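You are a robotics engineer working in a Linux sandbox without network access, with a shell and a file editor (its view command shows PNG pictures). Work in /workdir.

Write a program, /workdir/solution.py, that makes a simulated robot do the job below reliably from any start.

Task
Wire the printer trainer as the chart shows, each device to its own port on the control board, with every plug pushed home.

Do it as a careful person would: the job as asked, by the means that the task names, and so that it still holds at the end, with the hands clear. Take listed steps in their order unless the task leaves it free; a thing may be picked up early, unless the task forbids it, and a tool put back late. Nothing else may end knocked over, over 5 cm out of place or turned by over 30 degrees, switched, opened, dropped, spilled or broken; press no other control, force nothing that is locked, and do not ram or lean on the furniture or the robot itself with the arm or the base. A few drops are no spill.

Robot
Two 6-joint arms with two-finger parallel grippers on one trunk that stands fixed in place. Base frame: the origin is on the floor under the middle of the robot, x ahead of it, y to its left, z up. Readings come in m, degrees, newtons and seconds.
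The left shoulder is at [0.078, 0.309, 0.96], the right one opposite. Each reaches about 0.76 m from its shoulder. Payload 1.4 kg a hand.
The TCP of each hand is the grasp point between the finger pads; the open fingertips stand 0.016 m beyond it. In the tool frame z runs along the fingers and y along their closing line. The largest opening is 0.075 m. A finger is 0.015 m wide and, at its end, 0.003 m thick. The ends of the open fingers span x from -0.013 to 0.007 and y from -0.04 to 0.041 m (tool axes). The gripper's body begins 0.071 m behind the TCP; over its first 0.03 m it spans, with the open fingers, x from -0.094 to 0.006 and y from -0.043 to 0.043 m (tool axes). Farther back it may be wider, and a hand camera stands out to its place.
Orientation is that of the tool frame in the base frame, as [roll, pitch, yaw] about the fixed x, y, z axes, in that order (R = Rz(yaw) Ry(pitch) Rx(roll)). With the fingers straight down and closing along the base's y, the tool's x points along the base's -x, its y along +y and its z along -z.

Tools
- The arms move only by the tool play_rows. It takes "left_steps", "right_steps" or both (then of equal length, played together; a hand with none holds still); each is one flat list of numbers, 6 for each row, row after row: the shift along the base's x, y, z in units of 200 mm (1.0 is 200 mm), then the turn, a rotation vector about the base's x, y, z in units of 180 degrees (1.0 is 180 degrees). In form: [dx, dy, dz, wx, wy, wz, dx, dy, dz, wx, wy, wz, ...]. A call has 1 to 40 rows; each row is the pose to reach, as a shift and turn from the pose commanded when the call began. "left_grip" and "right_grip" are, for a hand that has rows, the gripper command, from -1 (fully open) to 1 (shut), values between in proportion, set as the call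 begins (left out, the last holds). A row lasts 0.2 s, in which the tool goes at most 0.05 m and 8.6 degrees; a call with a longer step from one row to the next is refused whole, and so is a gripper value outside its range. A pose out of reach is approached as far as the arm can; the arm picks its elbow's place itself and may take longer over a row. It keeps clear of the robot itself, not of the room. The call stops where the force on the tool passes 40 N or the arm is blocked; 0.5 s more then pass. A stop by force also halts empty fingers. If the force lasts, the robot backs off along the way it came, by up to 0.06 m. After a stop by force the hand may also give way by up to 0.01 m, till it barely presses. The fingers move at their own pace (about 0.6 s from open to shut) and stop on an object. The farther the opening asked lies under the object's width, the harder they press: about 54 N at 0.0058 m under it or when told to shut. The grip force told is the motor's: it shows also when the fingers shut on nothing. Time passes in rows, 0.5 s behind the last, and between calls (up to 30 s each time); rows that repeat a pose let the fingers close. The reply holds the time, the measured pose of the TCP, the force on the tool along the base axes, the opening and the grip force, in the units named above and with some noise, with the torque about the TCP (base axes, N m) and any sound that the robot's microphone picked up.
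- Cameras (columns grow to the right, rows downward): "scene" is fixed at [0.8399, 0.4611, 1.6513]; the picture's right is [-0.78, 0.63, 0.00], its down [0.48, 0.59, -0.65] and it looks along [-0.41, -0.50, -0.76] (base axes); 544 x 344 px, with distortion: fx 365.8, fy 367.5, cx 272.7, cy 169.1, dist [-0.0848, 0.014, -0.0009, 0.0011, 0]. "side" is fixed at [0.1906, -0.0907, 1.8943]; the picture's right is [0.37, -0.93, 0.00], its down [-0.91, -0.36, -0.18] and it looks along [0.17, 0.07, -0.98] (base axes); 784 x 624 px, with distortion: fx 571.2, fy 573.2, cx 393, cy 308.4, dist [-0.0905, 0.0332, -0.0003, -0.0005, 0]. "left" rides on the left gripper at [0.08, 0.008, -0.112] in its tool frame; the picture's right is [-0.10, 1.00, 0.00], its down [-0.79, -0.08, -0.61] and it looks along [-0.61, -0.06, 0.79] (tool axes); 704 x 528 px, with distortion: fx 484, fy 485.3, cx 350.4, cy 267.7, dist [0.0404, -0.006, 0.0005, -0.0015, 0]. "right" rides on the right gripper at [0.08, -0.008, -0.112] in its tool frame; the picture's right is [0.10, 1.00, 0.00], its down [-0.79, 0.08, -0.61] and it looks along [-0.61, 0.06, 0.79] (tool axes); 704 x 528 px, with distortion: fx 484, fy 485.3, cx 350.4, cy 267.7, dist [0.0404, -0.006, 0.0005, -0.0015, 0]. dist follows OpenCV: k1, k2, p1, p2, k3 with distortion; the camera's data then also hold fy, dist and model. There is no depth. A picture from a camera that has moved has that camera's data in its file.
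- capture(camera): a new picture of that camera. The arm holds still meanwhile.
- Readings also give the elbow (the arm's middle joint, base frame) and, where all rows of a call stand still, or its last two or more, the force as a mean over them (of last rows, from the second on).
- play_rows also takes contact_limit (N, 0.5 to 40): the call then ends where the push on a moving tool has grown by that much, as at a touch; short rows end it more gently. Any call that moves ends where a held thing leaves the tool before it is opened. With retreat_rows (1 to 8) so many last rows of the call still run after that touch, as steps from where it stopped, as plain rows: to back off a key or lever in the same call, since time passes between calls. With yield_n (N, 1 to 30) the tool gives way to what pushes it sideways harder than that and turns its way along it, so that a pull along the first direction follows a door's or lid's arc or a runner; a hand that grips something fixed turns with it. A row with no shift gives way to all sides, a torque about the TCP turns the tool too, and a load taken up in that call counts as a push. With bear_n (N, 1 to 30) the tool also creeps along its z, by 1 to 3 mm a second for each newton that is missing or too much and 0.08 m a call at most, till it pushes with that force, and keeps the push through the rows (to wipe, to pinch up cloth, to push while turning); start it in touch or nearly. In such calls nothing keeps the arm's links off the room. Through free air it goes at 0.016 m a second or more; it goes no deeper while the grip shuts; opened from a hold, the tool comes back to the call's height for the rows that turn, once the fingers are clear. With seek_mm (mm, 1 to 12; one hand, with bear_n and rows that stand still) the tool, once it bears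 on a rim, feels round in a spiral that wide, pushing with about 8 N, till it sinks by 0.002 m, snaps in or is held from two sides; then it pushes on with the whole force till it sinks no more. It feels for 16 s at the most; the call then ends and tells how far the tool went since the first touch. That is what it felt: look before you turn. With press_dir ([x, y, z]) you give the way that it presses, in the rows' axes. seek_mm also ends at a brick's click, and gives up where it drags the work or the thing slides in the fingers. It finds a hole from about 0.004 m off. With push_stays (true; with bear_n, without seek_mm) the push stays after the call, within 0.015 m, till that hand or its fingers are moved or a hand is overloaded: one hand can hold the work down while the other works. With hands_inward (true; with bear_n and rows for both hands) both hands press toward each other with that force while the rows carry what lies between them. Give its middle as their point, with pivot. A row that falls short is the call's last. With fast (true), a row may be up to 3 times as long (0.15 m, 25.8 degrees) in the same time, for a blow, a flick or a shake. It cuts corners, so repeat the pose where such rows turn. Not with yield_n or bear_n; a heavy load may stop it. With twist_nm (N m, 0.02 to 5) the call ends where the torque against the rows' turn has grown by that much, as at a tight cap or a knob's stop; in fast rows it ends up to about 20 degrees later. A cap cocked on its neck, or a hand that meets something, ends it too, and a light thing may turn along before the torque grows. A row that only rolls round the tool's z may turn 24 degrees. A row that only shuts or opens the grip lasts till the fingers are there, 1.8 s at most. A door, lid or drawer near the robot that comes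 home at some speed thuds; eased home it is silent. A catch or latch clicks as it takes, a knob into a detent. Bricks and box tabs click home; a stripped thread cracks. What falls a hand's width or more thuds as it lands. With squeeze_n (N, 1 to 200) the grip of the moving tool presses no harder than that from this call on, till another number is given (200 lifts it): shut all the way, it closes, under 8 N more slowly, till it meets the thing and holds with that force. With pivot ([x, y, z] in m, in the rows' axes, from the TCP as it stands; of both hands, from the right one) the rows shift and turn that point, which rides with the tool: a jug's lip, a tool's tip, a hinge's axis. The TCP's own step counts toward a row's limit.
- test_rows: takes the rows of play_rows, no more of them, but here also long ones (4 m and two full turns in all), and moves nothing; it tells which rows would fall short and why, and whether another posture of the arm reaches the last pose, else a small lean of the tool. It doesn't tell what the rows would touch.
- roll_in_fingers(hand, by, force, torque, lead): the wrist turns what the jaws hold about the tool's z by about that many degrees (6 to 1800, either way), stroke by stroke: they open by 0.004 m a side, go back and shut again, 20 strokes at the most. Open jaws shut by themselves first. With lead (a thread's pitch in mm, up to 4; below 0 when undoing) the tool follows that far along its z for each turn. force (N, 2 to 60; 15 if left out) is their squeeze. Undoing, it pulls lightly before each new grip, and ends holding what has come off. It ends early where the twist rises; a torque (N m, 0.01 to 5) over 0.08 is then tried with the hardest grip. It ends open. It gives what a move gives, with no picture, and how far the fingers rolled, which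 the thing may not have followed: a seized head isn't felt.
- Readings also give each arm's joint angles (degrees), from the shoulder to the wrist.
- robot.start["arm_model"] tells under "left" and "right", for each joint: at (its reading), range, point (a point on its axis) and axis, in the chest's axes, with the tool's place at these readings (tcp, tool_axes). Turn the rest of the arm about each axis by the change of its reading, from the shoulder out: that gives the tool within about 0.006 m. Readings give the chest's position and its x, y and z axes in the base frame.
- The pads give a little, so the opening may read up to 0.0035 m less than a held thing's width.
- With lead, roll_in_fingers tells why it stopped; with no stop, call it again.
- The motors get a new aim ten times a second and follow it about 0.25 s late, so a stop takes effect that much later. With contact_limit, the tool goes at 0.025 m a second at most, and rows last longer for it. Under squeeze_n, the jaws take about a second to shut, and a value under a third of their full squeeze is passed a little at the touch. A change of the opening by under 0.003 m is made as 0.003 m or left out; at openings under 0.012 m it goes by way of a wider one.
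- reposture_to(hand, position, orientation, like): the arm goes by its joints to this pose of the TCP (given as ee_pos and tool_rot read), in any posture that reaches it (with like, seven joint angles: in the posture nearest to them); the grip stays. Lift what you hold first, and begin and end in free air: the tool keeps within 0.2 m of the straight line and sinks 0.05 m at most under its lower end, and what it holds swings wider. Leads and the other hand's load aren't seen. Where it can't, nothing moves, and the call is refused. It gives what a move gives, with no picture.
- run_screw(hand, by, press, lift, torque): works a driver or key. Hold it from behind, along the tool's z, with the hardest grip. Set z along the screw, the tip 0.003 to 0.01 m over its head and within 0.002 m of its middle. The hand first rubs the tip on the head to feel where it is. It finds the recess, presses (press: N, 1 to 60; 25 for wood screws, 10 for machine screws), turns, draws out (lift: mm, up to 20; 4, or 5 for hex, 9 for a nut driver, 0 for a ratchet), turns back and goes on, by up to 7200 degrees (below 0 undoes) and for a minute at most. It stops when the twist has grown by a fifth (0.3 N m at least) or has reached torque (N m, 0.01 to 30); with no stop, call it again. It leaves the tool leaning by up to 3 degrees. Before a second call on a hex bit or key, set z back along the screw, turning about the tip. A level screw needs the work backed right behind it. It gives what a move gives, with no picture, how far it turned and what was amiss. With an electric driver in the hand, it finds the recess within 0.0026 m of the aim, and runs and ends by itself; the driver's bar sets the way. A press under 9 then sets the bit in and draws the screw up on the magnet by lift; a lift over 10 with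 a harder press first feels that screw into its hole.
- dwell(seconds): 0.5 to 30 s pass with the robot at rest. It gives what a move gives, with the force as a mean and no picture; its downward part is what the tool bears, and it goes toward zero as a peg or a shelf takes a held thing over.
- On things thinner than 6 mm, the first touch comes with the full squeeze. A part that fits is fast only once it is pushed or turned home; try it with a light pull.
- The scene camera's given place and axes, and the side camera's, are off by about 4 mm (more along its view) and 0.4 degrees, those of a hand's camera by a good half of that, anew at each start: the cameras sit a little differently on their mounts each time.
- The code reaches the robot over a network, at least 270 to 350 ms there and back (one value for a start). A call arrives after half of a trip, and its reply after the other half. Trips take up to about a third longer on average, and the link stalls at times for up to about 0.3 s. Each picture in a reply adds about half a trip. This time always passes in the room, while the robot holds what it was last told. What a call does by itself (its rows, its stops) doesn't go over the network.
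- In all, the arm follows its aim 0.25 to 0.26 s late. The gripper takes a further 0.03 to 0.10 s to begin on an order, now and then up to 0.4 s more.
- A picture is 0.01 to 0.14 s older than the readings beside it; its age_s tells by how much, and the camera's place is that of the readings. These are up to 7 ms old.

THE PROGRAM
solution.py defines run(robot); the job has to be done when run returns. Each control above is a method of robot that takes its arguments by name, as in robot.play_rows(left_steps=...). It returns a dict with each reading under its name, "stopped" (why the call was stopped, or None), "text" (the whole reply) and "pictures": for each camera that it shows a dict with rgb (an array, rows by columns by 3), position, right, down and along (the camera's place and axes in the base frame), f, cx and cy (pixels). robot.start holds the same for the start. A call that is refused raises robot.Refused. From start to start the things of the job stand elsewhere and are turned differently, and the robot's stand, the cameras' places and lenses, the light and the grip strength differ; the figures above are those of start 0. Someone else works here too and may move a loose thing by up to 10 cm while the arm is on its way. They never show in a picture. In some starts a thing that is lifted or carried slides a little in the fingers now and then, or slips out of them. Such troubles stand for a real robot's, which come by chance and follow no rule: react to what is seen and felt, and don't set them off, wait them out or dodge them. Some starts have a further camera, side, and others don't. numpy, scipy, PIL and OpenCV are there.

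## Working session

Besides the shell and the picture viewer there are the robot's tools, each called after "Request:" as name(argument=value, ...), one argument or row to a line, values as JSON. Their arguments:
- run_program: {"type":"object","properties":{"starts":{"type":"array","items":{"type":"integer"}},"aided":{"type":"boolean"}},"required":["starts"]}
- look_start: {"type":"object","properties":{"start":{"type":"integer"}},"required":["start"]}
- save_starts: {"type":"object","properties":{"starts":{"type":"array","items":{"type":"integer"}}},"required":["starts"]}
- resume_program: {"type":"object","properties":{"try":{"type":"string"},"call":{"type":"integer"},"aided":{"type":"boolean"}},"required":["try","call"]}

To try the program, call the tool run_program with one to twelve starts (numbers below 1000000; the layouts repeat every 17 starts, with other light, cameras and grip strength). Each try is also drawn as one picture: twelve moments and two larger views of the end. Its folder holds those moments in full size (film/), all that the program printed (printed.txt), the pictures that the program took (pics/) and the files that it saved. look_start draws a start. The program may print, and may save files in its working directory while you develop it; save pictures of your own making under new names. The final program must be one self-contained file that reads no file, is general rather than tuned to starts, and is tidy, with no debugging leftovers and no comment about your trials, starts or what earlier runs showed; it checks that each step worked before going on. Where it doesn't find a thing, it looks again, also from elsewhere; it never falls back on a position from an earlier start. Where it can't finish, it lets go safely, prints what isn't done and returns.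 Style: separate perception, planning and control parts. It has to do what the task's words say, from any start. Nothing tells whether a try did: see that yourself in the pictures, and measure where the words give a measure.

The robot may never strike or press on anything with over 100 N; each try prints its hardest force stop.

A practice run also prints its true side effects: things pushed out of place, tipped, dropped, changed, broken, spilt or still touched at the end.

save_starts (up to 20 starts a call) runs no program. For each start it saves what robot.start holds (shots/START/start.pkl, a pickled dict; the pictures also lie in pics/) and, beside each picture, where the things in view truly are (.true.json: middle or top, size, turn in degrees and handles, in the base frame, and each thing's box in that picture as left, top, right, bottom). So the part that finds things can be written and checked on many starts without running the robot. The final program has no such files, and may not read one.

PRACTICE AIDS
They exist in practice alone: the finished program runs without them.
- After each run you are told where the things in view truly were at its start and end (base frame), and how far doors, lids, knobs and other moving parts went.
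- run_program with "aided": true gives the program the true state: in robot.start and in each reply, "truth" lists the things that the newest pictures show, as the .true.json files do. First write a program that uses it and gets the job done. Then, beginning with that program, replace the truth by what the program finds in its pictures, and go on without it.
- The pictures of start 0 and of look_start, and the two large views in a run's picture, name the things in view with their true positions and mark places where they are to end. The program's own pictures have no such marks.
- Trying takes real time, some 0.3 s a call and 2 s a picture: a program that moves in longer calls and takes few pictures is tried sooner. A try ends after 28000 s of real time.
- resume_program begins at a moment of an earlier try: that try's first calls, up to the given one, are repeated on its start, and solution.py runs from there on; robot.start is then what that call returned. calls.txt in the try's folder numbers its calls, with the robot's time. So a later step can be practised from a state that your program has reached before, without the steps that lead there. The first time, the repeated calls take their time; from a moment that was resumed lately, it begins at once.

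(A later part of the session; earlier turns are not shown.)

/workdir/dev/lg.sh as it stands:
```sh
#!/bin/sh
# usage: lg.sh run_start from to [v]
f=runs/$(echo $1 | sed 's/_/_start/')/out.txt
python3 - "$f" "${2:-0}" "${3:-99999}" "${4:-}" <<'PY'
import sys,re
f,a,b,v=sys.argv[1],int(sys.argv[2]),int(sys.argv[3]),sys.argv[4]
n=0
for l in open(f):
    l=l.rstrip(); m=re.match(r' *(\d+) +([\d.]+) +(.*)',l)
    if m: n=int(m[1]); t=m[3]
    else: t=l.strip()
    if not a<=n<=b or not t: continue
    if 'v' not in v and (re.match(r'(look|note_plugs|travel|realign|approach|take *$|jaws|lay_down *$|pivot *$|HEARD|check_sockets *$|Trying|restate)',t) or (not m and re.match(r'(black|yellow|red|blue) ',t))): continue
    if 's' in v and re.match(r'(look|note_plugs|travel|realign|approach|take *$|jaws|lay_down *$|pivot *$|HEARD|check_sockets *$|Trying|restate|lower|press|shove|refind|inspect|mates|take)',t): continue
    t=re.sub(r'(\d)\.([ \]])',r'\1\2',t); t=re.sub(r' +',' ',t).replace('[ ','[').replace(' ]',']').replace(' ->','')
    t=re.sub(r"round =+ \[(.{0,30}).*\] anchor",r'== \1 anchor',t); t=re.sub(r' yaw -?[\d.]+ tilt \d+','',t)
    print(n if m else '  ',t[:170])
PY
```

View /workdir/pics/m1.png

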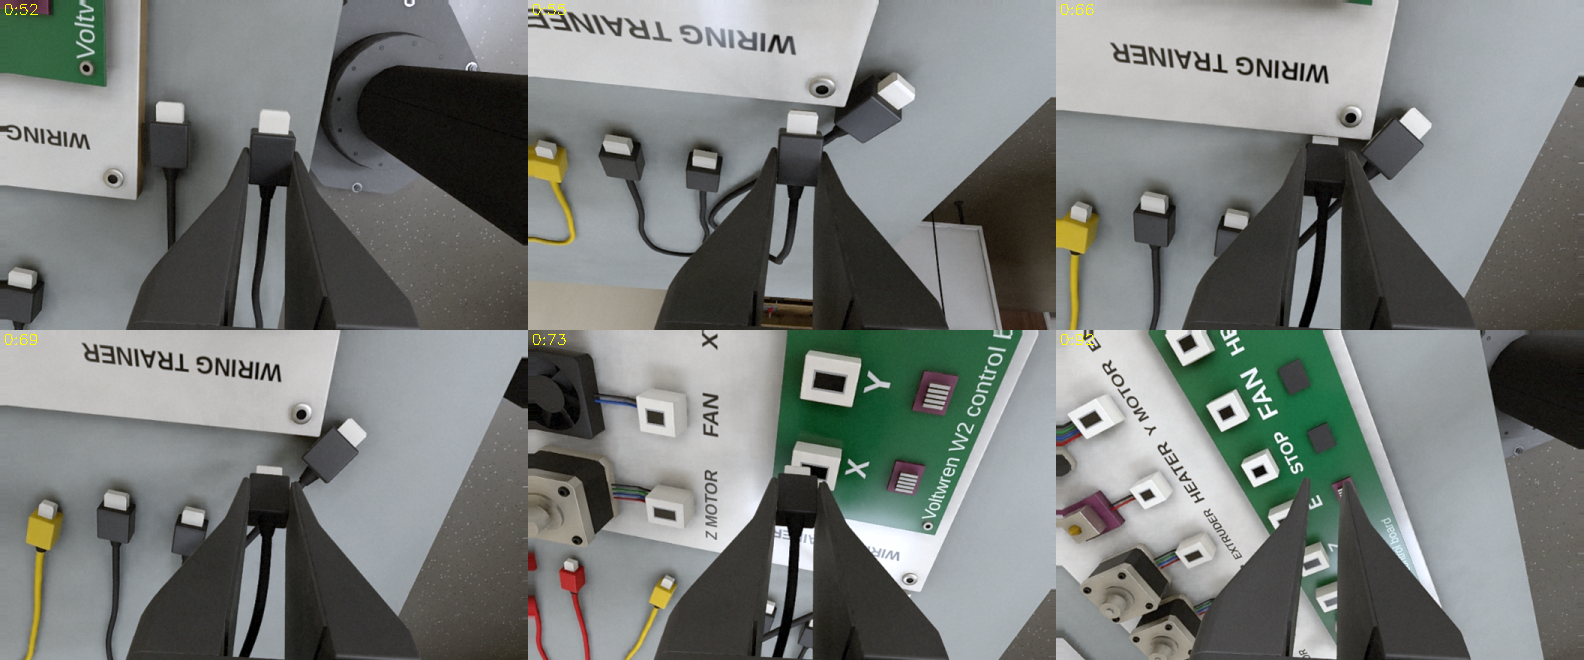

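View /workdir/runs/026_start0/film/11_1152s.png

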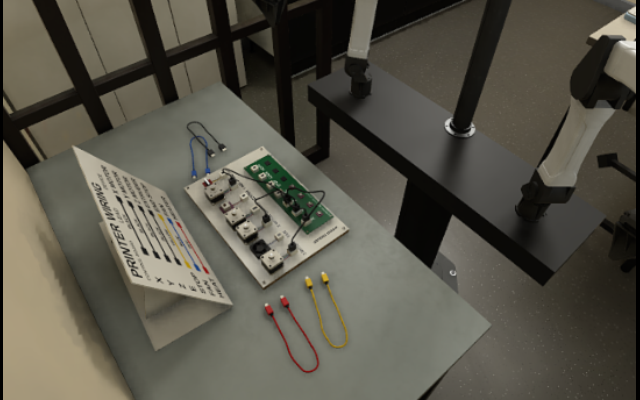

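```bash
cd /workdir; python3 dev/sum.py 027 | grep -v "^Not done\|Traceback\|RuntimeError\|raise" | cut -c1-200; sh dev/lg.sh 027_0 40 110 | cut -c1-130
```

```text
## 027_start0
 chk0
37 pX+ v2 L[-35 260 6] c5 t74 P g47 P g14 !insert this hand cannot get to its soc lay
100 pX+ v2 R[-85 185 19] c4 t93 P
133 385 end, cpu 51 real 601
## 027_start1
 chk0
37 pX+ v2 L[-70 240 6] c3 t71 P g16 e =pX
90 XM v3 L[-22 149 24] c10 t-50s lay
114 XM v3 L[-159 30 8] c6 t79 P
142 381 end, cpu 57 real 604
## 027_start2
 chk0
36 pX+ v2 R[-108 278 7] c3 t71 P g12 e =pX
96 XM v4 R[-180 194 12] c4 t54 P
133 353 end, cpu 60 real 601
## 027_start3
 chk0
39 pX+ v2 R[-63 296 8] c4 t81 P g-9 E! g-9 e =pX
113 XM
119 313 end, cpu 51 real 602
## 027_start4
 chk0
## 027_start5
 chk0
36 pX+ v2 L[-77 233 7] c4 t65 P g29 e STOP =pX
90 XM v3 R[-22 128 27] c5 t25s !refind is not where it was seen
104 XM v3 R[-19 146 27] c5 t66s !take fingers did not close on plug
123 XM
128 363 end, cpu 65 real 600
## 027_start6
 chk0
36 pX+ v2 L[-35 294 6] c4 t71 P g-7 e e g-3 sw e sw
143 341 end, cpu 45 real 602
## 027_start7
 chk0
36 pX+ v2 L[-130 253 6] c4 t65 P g22 e STOP =pX
91 XM v4 R[23 35 24] c4 t19s !take fingers did not close on plug
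115 XM v5 R[34 38 22] c6 t25s
126 369 end, cpu 74 real 607
## 027_start8
 chk0
36 pX+ v2 R[-54 220 6] c2 t82 P g31 e g2 e
114 317 end, cpu 47 real 602
## 027_start9
 chk0
36 pX+ v2 R[-120 269 6] c3 t73 P g47 P g46 P g45 P lay
130 pX+ v2 R[30 195 19] c4 t76 P
150 358 end, cpu 54 real 604
## 027_start10
 STOP chk0
## 027_start11
 chk0
36 pX+ v2 R[-135 219 7] c4 t87 P g45 P !gauge met no ground lay
98 pX+ v2 L[-119 286 7] c4 t73 P !shove a pose is out of reach
127 362 end, cpu 52 real 600
41 choose_grasp left [-35 260 6] cost 5.3 [80 15 0] hold [1.5 0 13.2] 74.5 open 32
45 refind black [-36 258 6] [-100 1 1] q0.95/ [err [-0.3 -0.9 0.4]]
48 refind black [-37 258 6] [-100 1 1] q0.81/ [err [-0.7 -0.7 0.4]]
49 lower off [0 1.7 1.3] F [-2.6 0.2 1.6]
53 inspect hold [0.9 0 16] 65.9 q0.73 tip [-46 244.7 26.5] gap 16.0 [err [0.1 0.2 -0.5]]
53 take gap 16.0
57 inspect hold [0.3 -0.1 17.1] 65.1 q0.68 tip [-34.9 207.6 13.2] gap 16.0 [err [-0.2 0.1 1.7]]
58 lower off [2.4 2.3 0.8] F [-3.5 1.8 1.7]
60 shove 1.8 off [-1.7 5 2.1] [60 -22 1] F [-1.2 5 0.7]
61 shove 2.5 off [-7.8 6.9 -6.3] [60 -18 2] F [6 -2.2 -1.8]
62 shove 2.9 off [-10.6 8.4 -7.6] [60 -12 3] F [8.3 -3.1 -2]
63 shove 3.2 off [-11 9.4 -8.6] [60 -7 3] F [10.2 -2.8 -2.3]
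64 shove 3.7 off [-13.9 5 -2.7] [60 -5 4] F [0.5 3.2 -1.5]
72 inspect hold [-5.6 -0.2 21.9] 47.6 q0.77 tip [-75.8 214.5 13.2] gap 16.0 [err [1 1.7 -1.6]]
72 gauge hold [-5.6 -0.2 21.9] 47.6
76 inspect hold [-6.2 -0.3 23.2] 49.5 q0.81 tip [-15.4 210.3 9.4] gap 16.0 [err [1 3.3 -3.6]]
78 lower off [4 -0.8 4.1] F [-0.5 1 1.3]
80 shove 1.8 off [2.5 3.5 3.7] [75 -8 0] F [-7 7.1 0.7]
81 shove 2.6 off [1.4 0 4.1] [75 -7 -0] F [4.3 -0.6 1.7]
82 shove 2.6 off [-0.9 -3 0.7] [75 -6 0] F [2.9 0.2 -1.2]
83 shove 2.0 off [-1.3 -4.9 1] [75 -6 -0] F [6.1 -2.9 -1.9]
84 shove 1.1 off [-0.9 -3.7 0.9] [75 -5 -0] F [4.7 -2.8 -2.2]
92 inspect hold [-13.1 -0.6 23.6] 17.8 q0.71 tip [-19.8 191.7 24.9] gap 16.0 [err [1.1 3.4 -3.6]]
93 shove 0.0 off [-0.9 -0.6 12.4] [76 -6 -0] F [7.1 -4.7 9.4]
93 sink 28 True
95 inspect hold [-10.2 -0.9 19.4] 14.1 G q0.69 tip [-20 189.6 28.5] gap 16.0 [err [0.6 0.1 16.3]]
95 gauge hold [-10.2 -0.9 19.4] 14.1 G
95 !! insert this hand cannot get the plug to its socket
97 shove 0.0 off [1.9 0.2 3.7] [40 25 -0] F [-1.8 1.5 1.3]
97 sink 11 False
100 lay_down black [-91 180 28] [-140 51 0] q0.00/ [err [-6.1 -3.6 9.7]]
100 == 'port X', 'port Y', 'port Z',  anchor None
105 choose_grasp right [-85 185 19] cost 3.6 [39 -5 0] hold [2.6 0 10.5] 93.1 open 32
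109 refind black [-84 185 19] [-141 2 2] q0.81/ [err [0.8 1.2 0.8]]
```

```bash
cd /workdir; for s in 3 6 8; do echo "# $s"; sh dev/lg.sh 027_$s 38 84 v | grep -v "note_plugs\|^  *\(black\|yellow\|red\|blue\)\|realign\|refind\|approach\|take\|jaws\|travel" | cut -c1-130 | awk '/gauge hold/{print; exit} {print}' | tail -n +3; done
```

```text
# 3
41 look right [-150 148 138] [-0 8 -0] share 0.90 step 1.1
43 look right [-48 302 148] [-60 -12 1] share 0.96 step 3.5
43 choose_grasp right [-63 296 8] cost 3.9 [102 5 0] hold [2.4 -0 10.1] 81.1 open 32
46 look right [-64 299 57] [101 4 -1] UNREG share 0.00 step 0.0
49 look right [-62 301 24] [101 5 -0] UNREG share 0.00 step 0.0
52 lower off [1 2 3.6] F [-5.1 -8.1 1.9]
56 look right [-69 296 40] [101 6 2] UNREG share 0.00 step 0.0
56 inspect hold [3.9 0.3 12.1] 72.9 q0.68 tip [-65.2 273.7 24.3] gap 16.0 [err [-3.5 3 0.8]]
56 pivot
60 look right [-75 217 36] [90 -31 -0] UNREG share 0.27 step 1.1
60 inspect hold [5.2 0.2 11.4] 78.9 q0.76 tip [-74.7 204.6 11.2] gap 16.0 [err [-2.8 1.1 1.2]]
62 lower off [0.7 2.9 3.3] F [-0.5 -0.6 1.9]
64 shove 1.8 off [-1.5 7.3 3.7] [91 -35 -0] F [3.2 5.7 -3.8]
65 shove 2.6 off [-0.5 7.7 5.5] [91 -36 -1] F [-0.1 4.7 3.6]
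66 shove 3.4 off [-0.6 6.8 4.6] [91 -36 -1] F [-0.9 4.1 2.6]
67 shove 4.2 off [0.3 5.1 3.2] [91 -36 -0] F [-0.9 4.4 2.3]
68 shove 5.0 off [0.4 0.4 0.3] [90 -35 -0] F [0 5 1.2]
69 shove 5.0 off [0.5 -1.5 0.3] [90 -22 0] F [-1.8 1.1 2.7]
70 shove 4.7 off [-0.2 -13.1 1.2] [90 -8 -0] F [-4.2 -1.6 1.5]
71 shove 2.7 off [2.3 -11 1.2] [90 3 -0] F [-4.4 -4.6 0.7]
79 look right [-81 187 63] [90 3 -0] share 0.69 step 1.3
79 inspect hold [-12.9 0.4 16.1] -10.3 q0.52 tip [-81 201.5 27.9] gap 16.0 [err [-3.1 -0.7 2.8]]
80 shove 0.0 off [-1.9 1.4 18.3] [90 3 -1] F [-1 0.5 10.3]
80 sink 31 True
81 look right [-82 189 51] [90 3 -1] UNREG share 0.05 step 0.3
82 inspect hold [-15.5 0.2 20] -9.9 G q0.57 tip [-80.7 203.7 23.8] gap 16.0 [err [-2.8 2.7 11.7]]
82 gauge hold [-15.5 0.2 20] -9.9 G
# 6
40 choose_grasp left [-35 294 6] cost 3.9 [68 15 0] hold [1.5 0 13.2] 71.3 open 32
44 look left [-34 300 50] [68 15 1] UNREG share 0.00 step 0.0
47 look left [-33 298 24] [68 15 -0] UNREG share 0.00 step 0.0
50 lower off [-0.2 0.3 1.4] F [-2.4 -0.3 3.2]
54 look left [-36 298 54] [69 16 1] UNREG share 0.00 step 0.0
54 inspect hold [1.6 -0 13.7] 71.5 G q0.66 tip [-44.2 276.2 40.5] gap 15.8 [err [-1.6 -0.1 1.4]]
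54 pivot
58 look left [3 215 38] [75 -29 0] share 0.73 step 0.7
58 inspect hold [-1.6 -0.3 18.9] 78.3 q0.59 tip [2.7 212.5 11] gap 15.8 [err [1.2 2.6 -0.2]]
60 lower off [0.7 0.1 0.9] F [-1 0.8 2.3]
62 shove 1.8 off [0.9 4.7 -0.1] [76 -35 0] F [-3 6.9 1.3]
63 shove 2.6 off [1 4.3 -0.6] [76 -35 0] F [2.9 1.8 -2.6]
64 shove 3.4 off [0.5 2.7 -0] [75 -35 0] F [0 3.9 -0.8]
65 shove 3.9 off [-1.7 2 0.3] [75 -23 0] F [4.1 0 -1.5]
66 shove 4.2 off [-5.4 -7.5 0.4] [75 -9 1] F [4.2 0.2 -1.9]
67 shove 2.6 off [-3.8 -6.6 0.6] [75 3 1] F [5 -0.5 -1.2]
75 look left [-15 180 61] [75 3 1] share 0.77 step 1.7
75 inspect hold [-22.4 -0.4 10] -8.2 q0.47 tip [-8.8 203.1 32.2] gap 15.6 [err [2.1 6.6 6.1]]
76 shove 0.0 off [-1.1 0.2 21.5] [75 4 1] F [-1 1.7 14.5]
76 sink 35 True
77 look left [-16 180 47] [75 4 1] share 0.77 step 1.2
78 inspect hold [-26.3 -0.7 15] -7.5 G q0.48 tip [-7.7 206.3 26.9] gap 15.6 [err [4.2 11 15.9]]
78 gauge hold [-26.3 -0.7 15] -7.5 G
# 8
40 choose_grasp right [-54 220 6] cost 2.5 [91 5 0] hold [2.3 0 11.5] 82.1 open 32
43 look right [-58 223 48] [90 5 -0] UNREG share 0.09 step 1.3
46 look right [-56 225 26] [91 5 -0] UNREG share 0.00 step 0.0
48 lower off [2.1 2.3 2.3] F [-1.3 -0.7 4.2]
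52 look right [-56 227 45] [91 5 0] share 0.88 step 0.8
52 inspect hold [5.4 0.2 12.5] 80.0 q0.73 tip [-55.4 202.2 31.3] gap 15.8 [err [-2.8 1.1 -1.1]]
52 pivot
56 look right [0 215 34] [90 -34 0] UNREG share 0.21 step 1.0
56 inspect hold [5.1 0.3 13.5] 73.6 q0.62 tip [-0.3 206.5 6.3] gap 15.8 [err [-3.1 3 1.2]]
57 lower off [-0.2 -0.5 3] F [0.1 -1.4 2.8]
59 shove 1.8 off [-1.4 6.8 0.9] [91 -33 0] F [3.4 6 -2.4]
60 shove 2.6 off [-1.3 5.7 2.4] [91 -33 -0] F [0.1 3.4 0]
61 shove 3.4 off [-0.5 0.7 1] [90 -32 -0] F [0.8 5.4 0.6]
62 shove 3.5 off [-0.3 -0.5 1.9] [90 -20 -0] F [-2.9 -0.3 0.8]
63 shove 3.4 off [0.1 -1.3 1.5] [90 -8 -0] F [-3.5 -0.6 1.4]
64 shove 3.2 off [1.3 -5.8 2.8] [91 3 -0] F [-6.6 -6 0.6]
72 look right [-11 190 65] [90 2 -2] share 0.67 step 1.5
72 inspect hold [-12.5 0.5 20] 29.5 q0.47 tip [-10.2 192.8 29.3] gap 15.8 [err [-0.8 3.2 0.6]]
73 shove 0.0 off [-0.3 -0.8 18.5] [90 2 -2] F [1.3 1.7 9.1]
73 sink 32 True
74 look right [-12 189 51] [90 2 -2] share 0.60 step 1.0
75 inspect hold [-13.4 0.7 21.6] 31.0 G q0.50 tip [-10.4 193.3 27.9] gap 15.8 [err [-0.9 5.1 13]]
75 gauge hold [-13.4 0.7 21.6] 31.0 G
```

```bash
cd /workdir; sh dev/lg.sh 027_5 90 128 v | grep -v "^  *\(yellow\|red\|blue\)\|note_plugs\|travel" | cut -c1-150 | tail -32;  sh dev/lg.sh 027_7 98 128 v | grep -v "^  *\(yellow\|red\|blue\)\|note_plugs\|travel" | cut -c1-150 | grep -A12 choose_grasp | head -16
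```

```text
   File "solution.py", line 2314, in run
   step()
   ~~~~^^
   File "solution.py", line 2300, in work
   self.round(sockets, anchor)
   ~~~~~~~~~~^^^^^^^^^^^^^^^^^
   File "solution.py", line 2368, in g
   try: r=f(self,*a,**k)
   ~^^^^^^^^^^^^^
   File "solution.py", line 2258, in round
   arm, plug, grasp = self.choose_grasp(self.search(sockets[0].colour, sockets, anchor), sockets, anchor)
   ~~~~~~~~~~~^^^^^^^^^^^^^^^^^^^^^^^^^^^^^^^^^^^^
   File "solution.py", line 1968, in search
   self.sights.append(self.view(spots, self.sights))
   ~~~~~~~~~^^^^^^^^^^^^^^^^^^^^
   File "solution.py", line 1858, in view
   ~~~~~~~~~~^^^^^^^^^^^^^^^^^^^^^^^^^^^^^^
   File "solution.py", line 2368, in g
   try: r=f(self,*a,**k)
   ~^^^^^^^^^^^^^
   return self.follow(plan_path(room, self.q, goal, height, self.gap), **options)
   ~~~~~~~~~~~^^^^^^^^^^^^^^^^^^^^^^^^^^^^^^^^^^^^^^^^^^^^^^^^^^^^^^^^^^^^
   File "solution.py", line 1677, in follow
   self.play(commands, hold=hold, **options)
   ~~~~~~~~~^^^^^^^^^^^^^^^^^^^^^^^^^^^^^^^^
   File "solution.py", line 1657, in play
   reply = self.robot.play_rows(**options)
   File "solution.py", line 2328, in g
   if time.time()-T0>LIMIT: raise RuntimeError('time limit')
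   ^^^^^^^^^^^^^^^^^^^^^^^^^^^^^^^^
   RuntimeError: time limit
128 end, cpu 65 real 600
101 choose_grasp right [23 35 24] cost 4.3 [100 -25 -30] hold [0.7 0 15.9] 19.5 side open 32
106 look right [20 26 75] [99 -26 -30] share 0.71 step 1.5
106 refind black [22 34 24] [16 34 1] q0.67/ [err [-0.7 -0.6 1.7]]
109 look right [19 26 45] [99 -25 -30] share 0.60 step 0.7
109 realign [0.7 -0.8 0] q0.43
109 refind black [23 34 24] [16 34 1] q0.43/ [err [-0.9 -1.4 4.7]]
109 approach [100 -25 -30] hold [0.7 0 15.9] 19.5 side
109 take
112 lower off [2.6 2 3.7] F [0.1 -1.1 4]
114 jaws gap 0.0
115 !! take the fingers did not close on the plug
   Trying again, as the fingers did not close on the plug.
115 == 'X MOTOR' anchor port X
--
126 choose_grasp right [34 38 22] cost 6.3 [133 5 -30] hold [-0.6 0 18.5] 25.3 side open 32
   Traceback (most recent call last):
```

```bash
cd /workdir; sed -i 's/^for l in open(f):/for l in open(f):\n    if l.startswith("Traceback"): break/' dev/lg.sh; sh dev/lg.sh 027_5 97 124 v | grep -v "^  *\(yellow\|red\|blue\)\|note_plugs\|travel" | cut -c1-150 | tail -32; python3 dev/rl.py 3 0.75 027_7 97 106 109 027_5 $(grep -a "look" runs/027_start5/out.txt | awk '$1>100 && $1<124 {print $1}' | tail -6)
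```

```text
101 look right [-25 121 70] [-39 14 15] share 0.87 step 1.8
101 realign [-2 1.3 0] q0.61
101 refind black [-24 130 27] [104 39 43] q0.61/ [err [-0.5 -0.4 2.3]]
104 look right [-27 122 42] [-40 15 14] share 0.72 step 1.1
104 realign [-5.3 4.4 0] q0.12
104 !! refind the plug is not where it was seen
   Trying again, as the plug is not where it was seen.
104 == 'X MOTOR' anchor port X
107 look right [-100 198 145] [30 -13 -0] share 0.94 step 0.9
109 look right [-2 47 128] [60 -12 1] share 0.76 step 0.4
   black [-113 307 6] [-85 -1 2] q1.72/2 [err [-0.2 2 0.5]]
   black [-18 148 24] [114 17 40] q1.10/2 [err [2.5 2.5 -2.3]]
   black [-164 299 13] [-85 0 0] q0.83/1 [err [-0.9 -2.7 7.3]]
109 mates ([[-99.0, 1.0, 9.587, 197.61], [4.481, 0.0, 114.831, 49.297], [-99.0, 1.0, 7.819, 210.283]], [1])
111 look right [46 101 130] [-89 26 -1] share 0.96 step 1.3
   black [-19 146 27] [103 33 42] q2.10/3 [err [0.6 -0.2 0.9]]
   black [-113 307 6] [-85 -1 2] q1.72/2 [err [-0.2 2 0.5]]
   black [-164 299 13] [-85 0 0] q0.83/1 [err [-0.9 -2.7 7.3]]
111 mates ([[10.013, 0.0, 116.453, 45.538], [-99.0, 1.0, 9.587, 197.61], [-99.0, 1.0, 7.819, 210.283]], [0])
111 choose_grasp right [-19 146 27] cost 5.3 [-53 -15 15] hold [2.5 -0 12.4] 66.1 side open 25
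114 look right [-28 147 61] [-53 -16 13] share 0.89 step 2.2
114 refind black [-20 146 27] [103 33 42] q0.82/ [err [-0.3 0.1 0.9]]
117 look right [-26 151 50] [-53 -15 15] share 0.87 step 1.4
117 realign [-1.6 -0.8 0] q0.37
117 refind black [-22 145 27] [103 33 42] q0.37/ [err [-0.9 0.3 1.9]]
117 approach [-53 -15 15] hold [2.5 -0 12.4] 66.1 side
117 take
120 lower off [0.7 0.5 4.9] F [-3.9 -2.4 2.9]
122 jaws gap 0.0
123 !! take the fingers did not close on the plug
   Trying again, as the fingers did not close on the plug.
123 == 'X MOTOR' anchor port XTraceback (most recent call last):
  File "/workdir/dev/rl.py", line 28, in <module>
    else: ims.append(picture(R,int(a),k))
                     ~~~~~~~^^^^^^^^^^^^
  File "/workdir/dev/rl.py", line 23, in picture
    v=R.view(n); im=(255*np.clip(v.rgb/v.white*.8,0,1)**.75).astype(np.uint8)[:440].copy(); draw(v,plugs,im); im=cv2.resize(im,None,fx=k,fy=k,interpolation=cv2.INTER_AREA); cv2.putText(im,'%s:%d'%(R.start,n),(3,14),0,.5,(255,255,0),1); return im
  File "/workdir/dev/rl.py", line 16, in view
    e=s.entry(n); f=s.F[n]; d=json.load(open(f[:-3]+'json')); d['rgb']=np.array(Image.open(f).convert('RGB')); v=View(d); v.raw=v.pose
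  File "/workdir/dev/rl.py", line 10, in entry
    def entry(s,n): return s.L[s.idx[n]]
                               ~~~~~^^^
KeyError: 97
```

View /workdir/pics/m1.png

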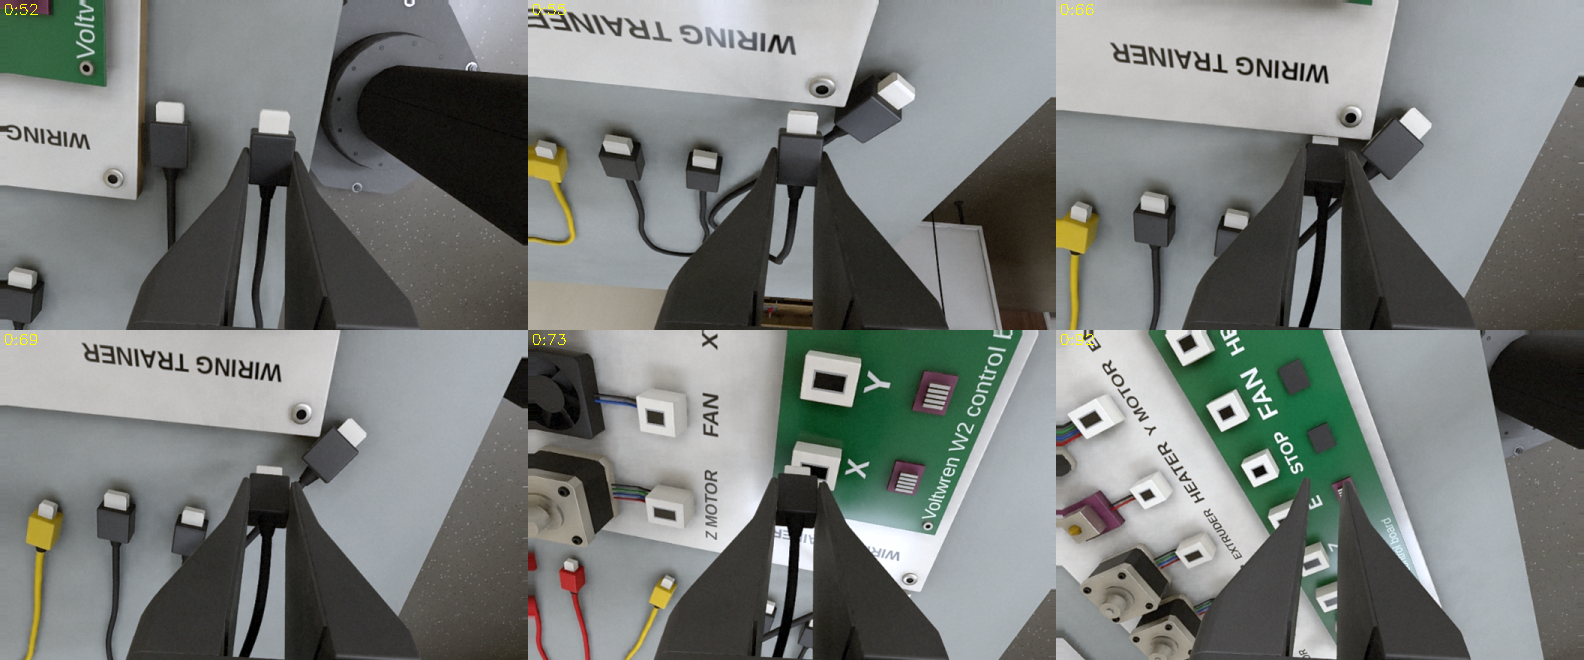

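```bash
cd /workdir; python3 dev/rl.py 3 0.75 027_7 101 106 109 027_5 111 114 117
```

```text
(no output)
```

View /workdir/pics/m1.png

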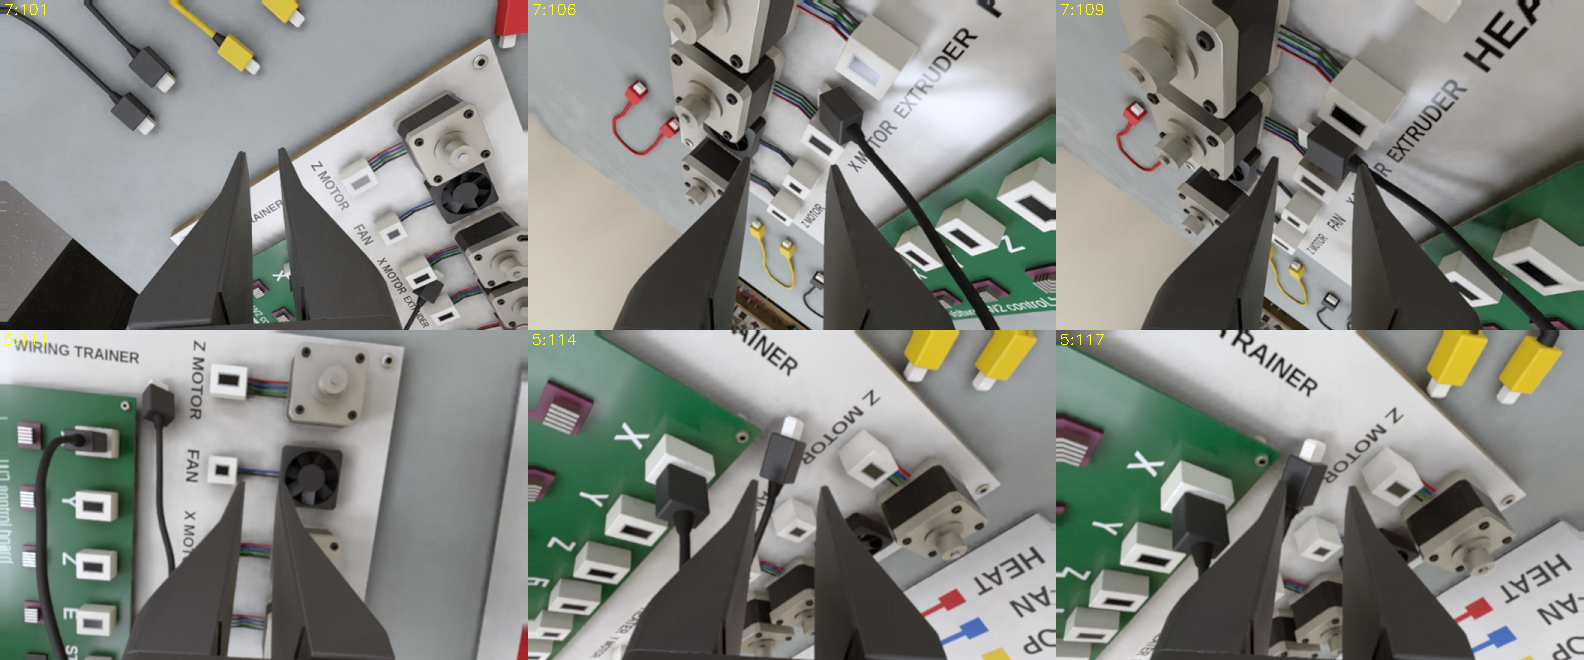

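```bash
cd /workdir; cp -r src data/src_027; cat dev/ed.py; grep -n "sample(" src/*.py | cut -c1-190; grep -n "\.colours\|\.shading\|\.cover\|\.alike\|\.shade\b" src/*.py | cut -c1-150
```

```text
def edit(path,*pairs):
    path='/workdir/'+path; s=open(path).read()
    for a,b in zip(pairs[::2],pairs[1::2]):
        if isinstance(a,tuple):
            i=s.index(a[0]); j=s.index(a[1],i+1) if a[1] else len(s); s=s[:i]+b+s[j:]
        else:
            assert s.count(a)==1,(path,s.count(a),a); s=s.replace(a,b)
    open(path,'w').write(s)
src/b_views.py:47:def sample(image, pixels, outside=0.0):
src/b_views.py:72:    green = sum(sample(greenness(v) * v.clear, v.project(plane)) for v in views).reshape(len(xs), len(ys))
src/b_views.py:116:        shown = ((sample(view.clear, pixels) > 0.99) & (sight @ camera[:3, 2] < -0.03)
src/b_views.py:170:    profile = np.mean([sample(image, line + k * along, np.nan) for k in (-1, 0, 1)], 0)
src/c_plugs.py:10:    pixels = pixels[sample(view.clear, pixels) > 0.99]
src/c_plugs.py:13:    colours = sample(view.rgb, pixels)
src/c_plugs.py:104:        values = sample(layer, self.view.pixels(local))
src/c_plugs.py:111:        return sample(self.view.clear, self.view.project(points)) > 0.5
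src/c_plugs.py:140:            votes = sum(sample(blurred(s.colours[colour] * s.view.clear, blur), s.view.project(points)) for s in sights)
src/c_plugs.py:218:            shade = sample(sight.shade, sight.view.pixels(points)).reshape(len(eyes), 3, -1)
src/c_plugs.py:237:            one, other = (sample(sight.steps(self.colour), pixels + side * across) for side in (1, -1))
src/c_plugs.py:319:    values = sample(np.dstack(thickness + [sight.alike[colour], sight.cover]), pixels)
src/c_plugs.py:322:    return np.clip(votes, np.where(local[:, 2] > values[:, 3], 0, -1), 1 - 0.8 * values[:, 2]) * sample(sight.view.clear, pixels)
src/d_cables.py:55:        shown = sample(sight.view.clear, pixels) > 0.5
src/d_cables.py:56:        worst = np.minimum(worst, np.where(shown, sample(sight.clutter(), pixels), 1))
src/e_planning.py:123:    worth = sample(middle, blank.pixels(carry(inv(cameras), spots))) * (0.25 / norm(toward, axis=-1)) ** 1.3
src/e_planning.py:131:    shown = sample(middle, blank.pixels(carry(inv(cameras), landmarks))).sum(1)
src/c_plugs.py:39:        self.colours = colour_maps(view, white)
src/c_plugs.py:40:        self.shading = blurred(view.rgb, 0.7) / white.astype(np.float32)
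src/c_plugs.py:41:        self.shade = np.sqrt(blurred(self.shading.max(-1), 1.2))
src/c_plugs.py:42:        self.cover = np.full(view.clear.shape, 9.0, np.float32)  # distance of the nearest standing thing
src/c_plugs.py:44:        self.alike = {colour: beyond.copy() for colour in COLOURS} | {'nose': beyond | on_plate}
src/c_plugs.py:49:                self.cover[mask] = np.minimum(self.cover[mask], depths.mean())
src/c_plugs.py:50:                self.alike[colour or 'nose'] |= mask
src/c_plugs.py:55:        rows, columns = np.mgrid[2:self.cover.shape[0]:4, 2:self.cover.shape[1]:4]
src/c_plugs.py:67:        return [cv2.resize(mask.reshape(rows.shape).astype(np.uint8), self.cover.shape[::-1]) > 0
src/c_plugs.py:75:        rest.alike, rest.layers = {colour: mask | taken for colour, mask in self.alike.items()}, {}
src/c_plugs.py:79:        return np.minimum(2 * self.colours[colour] - 1, np.where(self.alike[colour], 0.15, 1)) * self.view.clear
src/c_plugs.py:85:            self.layers[colour, blur] = np.dstack([votes, self.cover])
src/c_plugs.py:98:            weight = self.view.clear * np.where(self.alike[colour], np.float32(0.4), 1)
src/c_plugs.py:99:            self.layers[colour] = np.dstack([self.shading, weight])
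src/c_plugs.py:140:            votes = sum(sample(blurred(s.colours[colour] * s.view.clear, blur), s.view.project(points)) for s in sights)
src/c_plugs.py:218:            shade = sample(sight.shade, sight.view.pixels(points)).reshape(len(eyes), 3, -1)
src/c_plugs.py:315:    thickness = [cv2.distanceTransform(((sight.colours[colour] > level) & sight.view.clear).astype(np.uint8), cv2.DIST_L2, 3)
src/c_plugs.py:319:    values = sample(np.dstack(thickness + [sight.alike[colour], sight.cover]), pixels)
```

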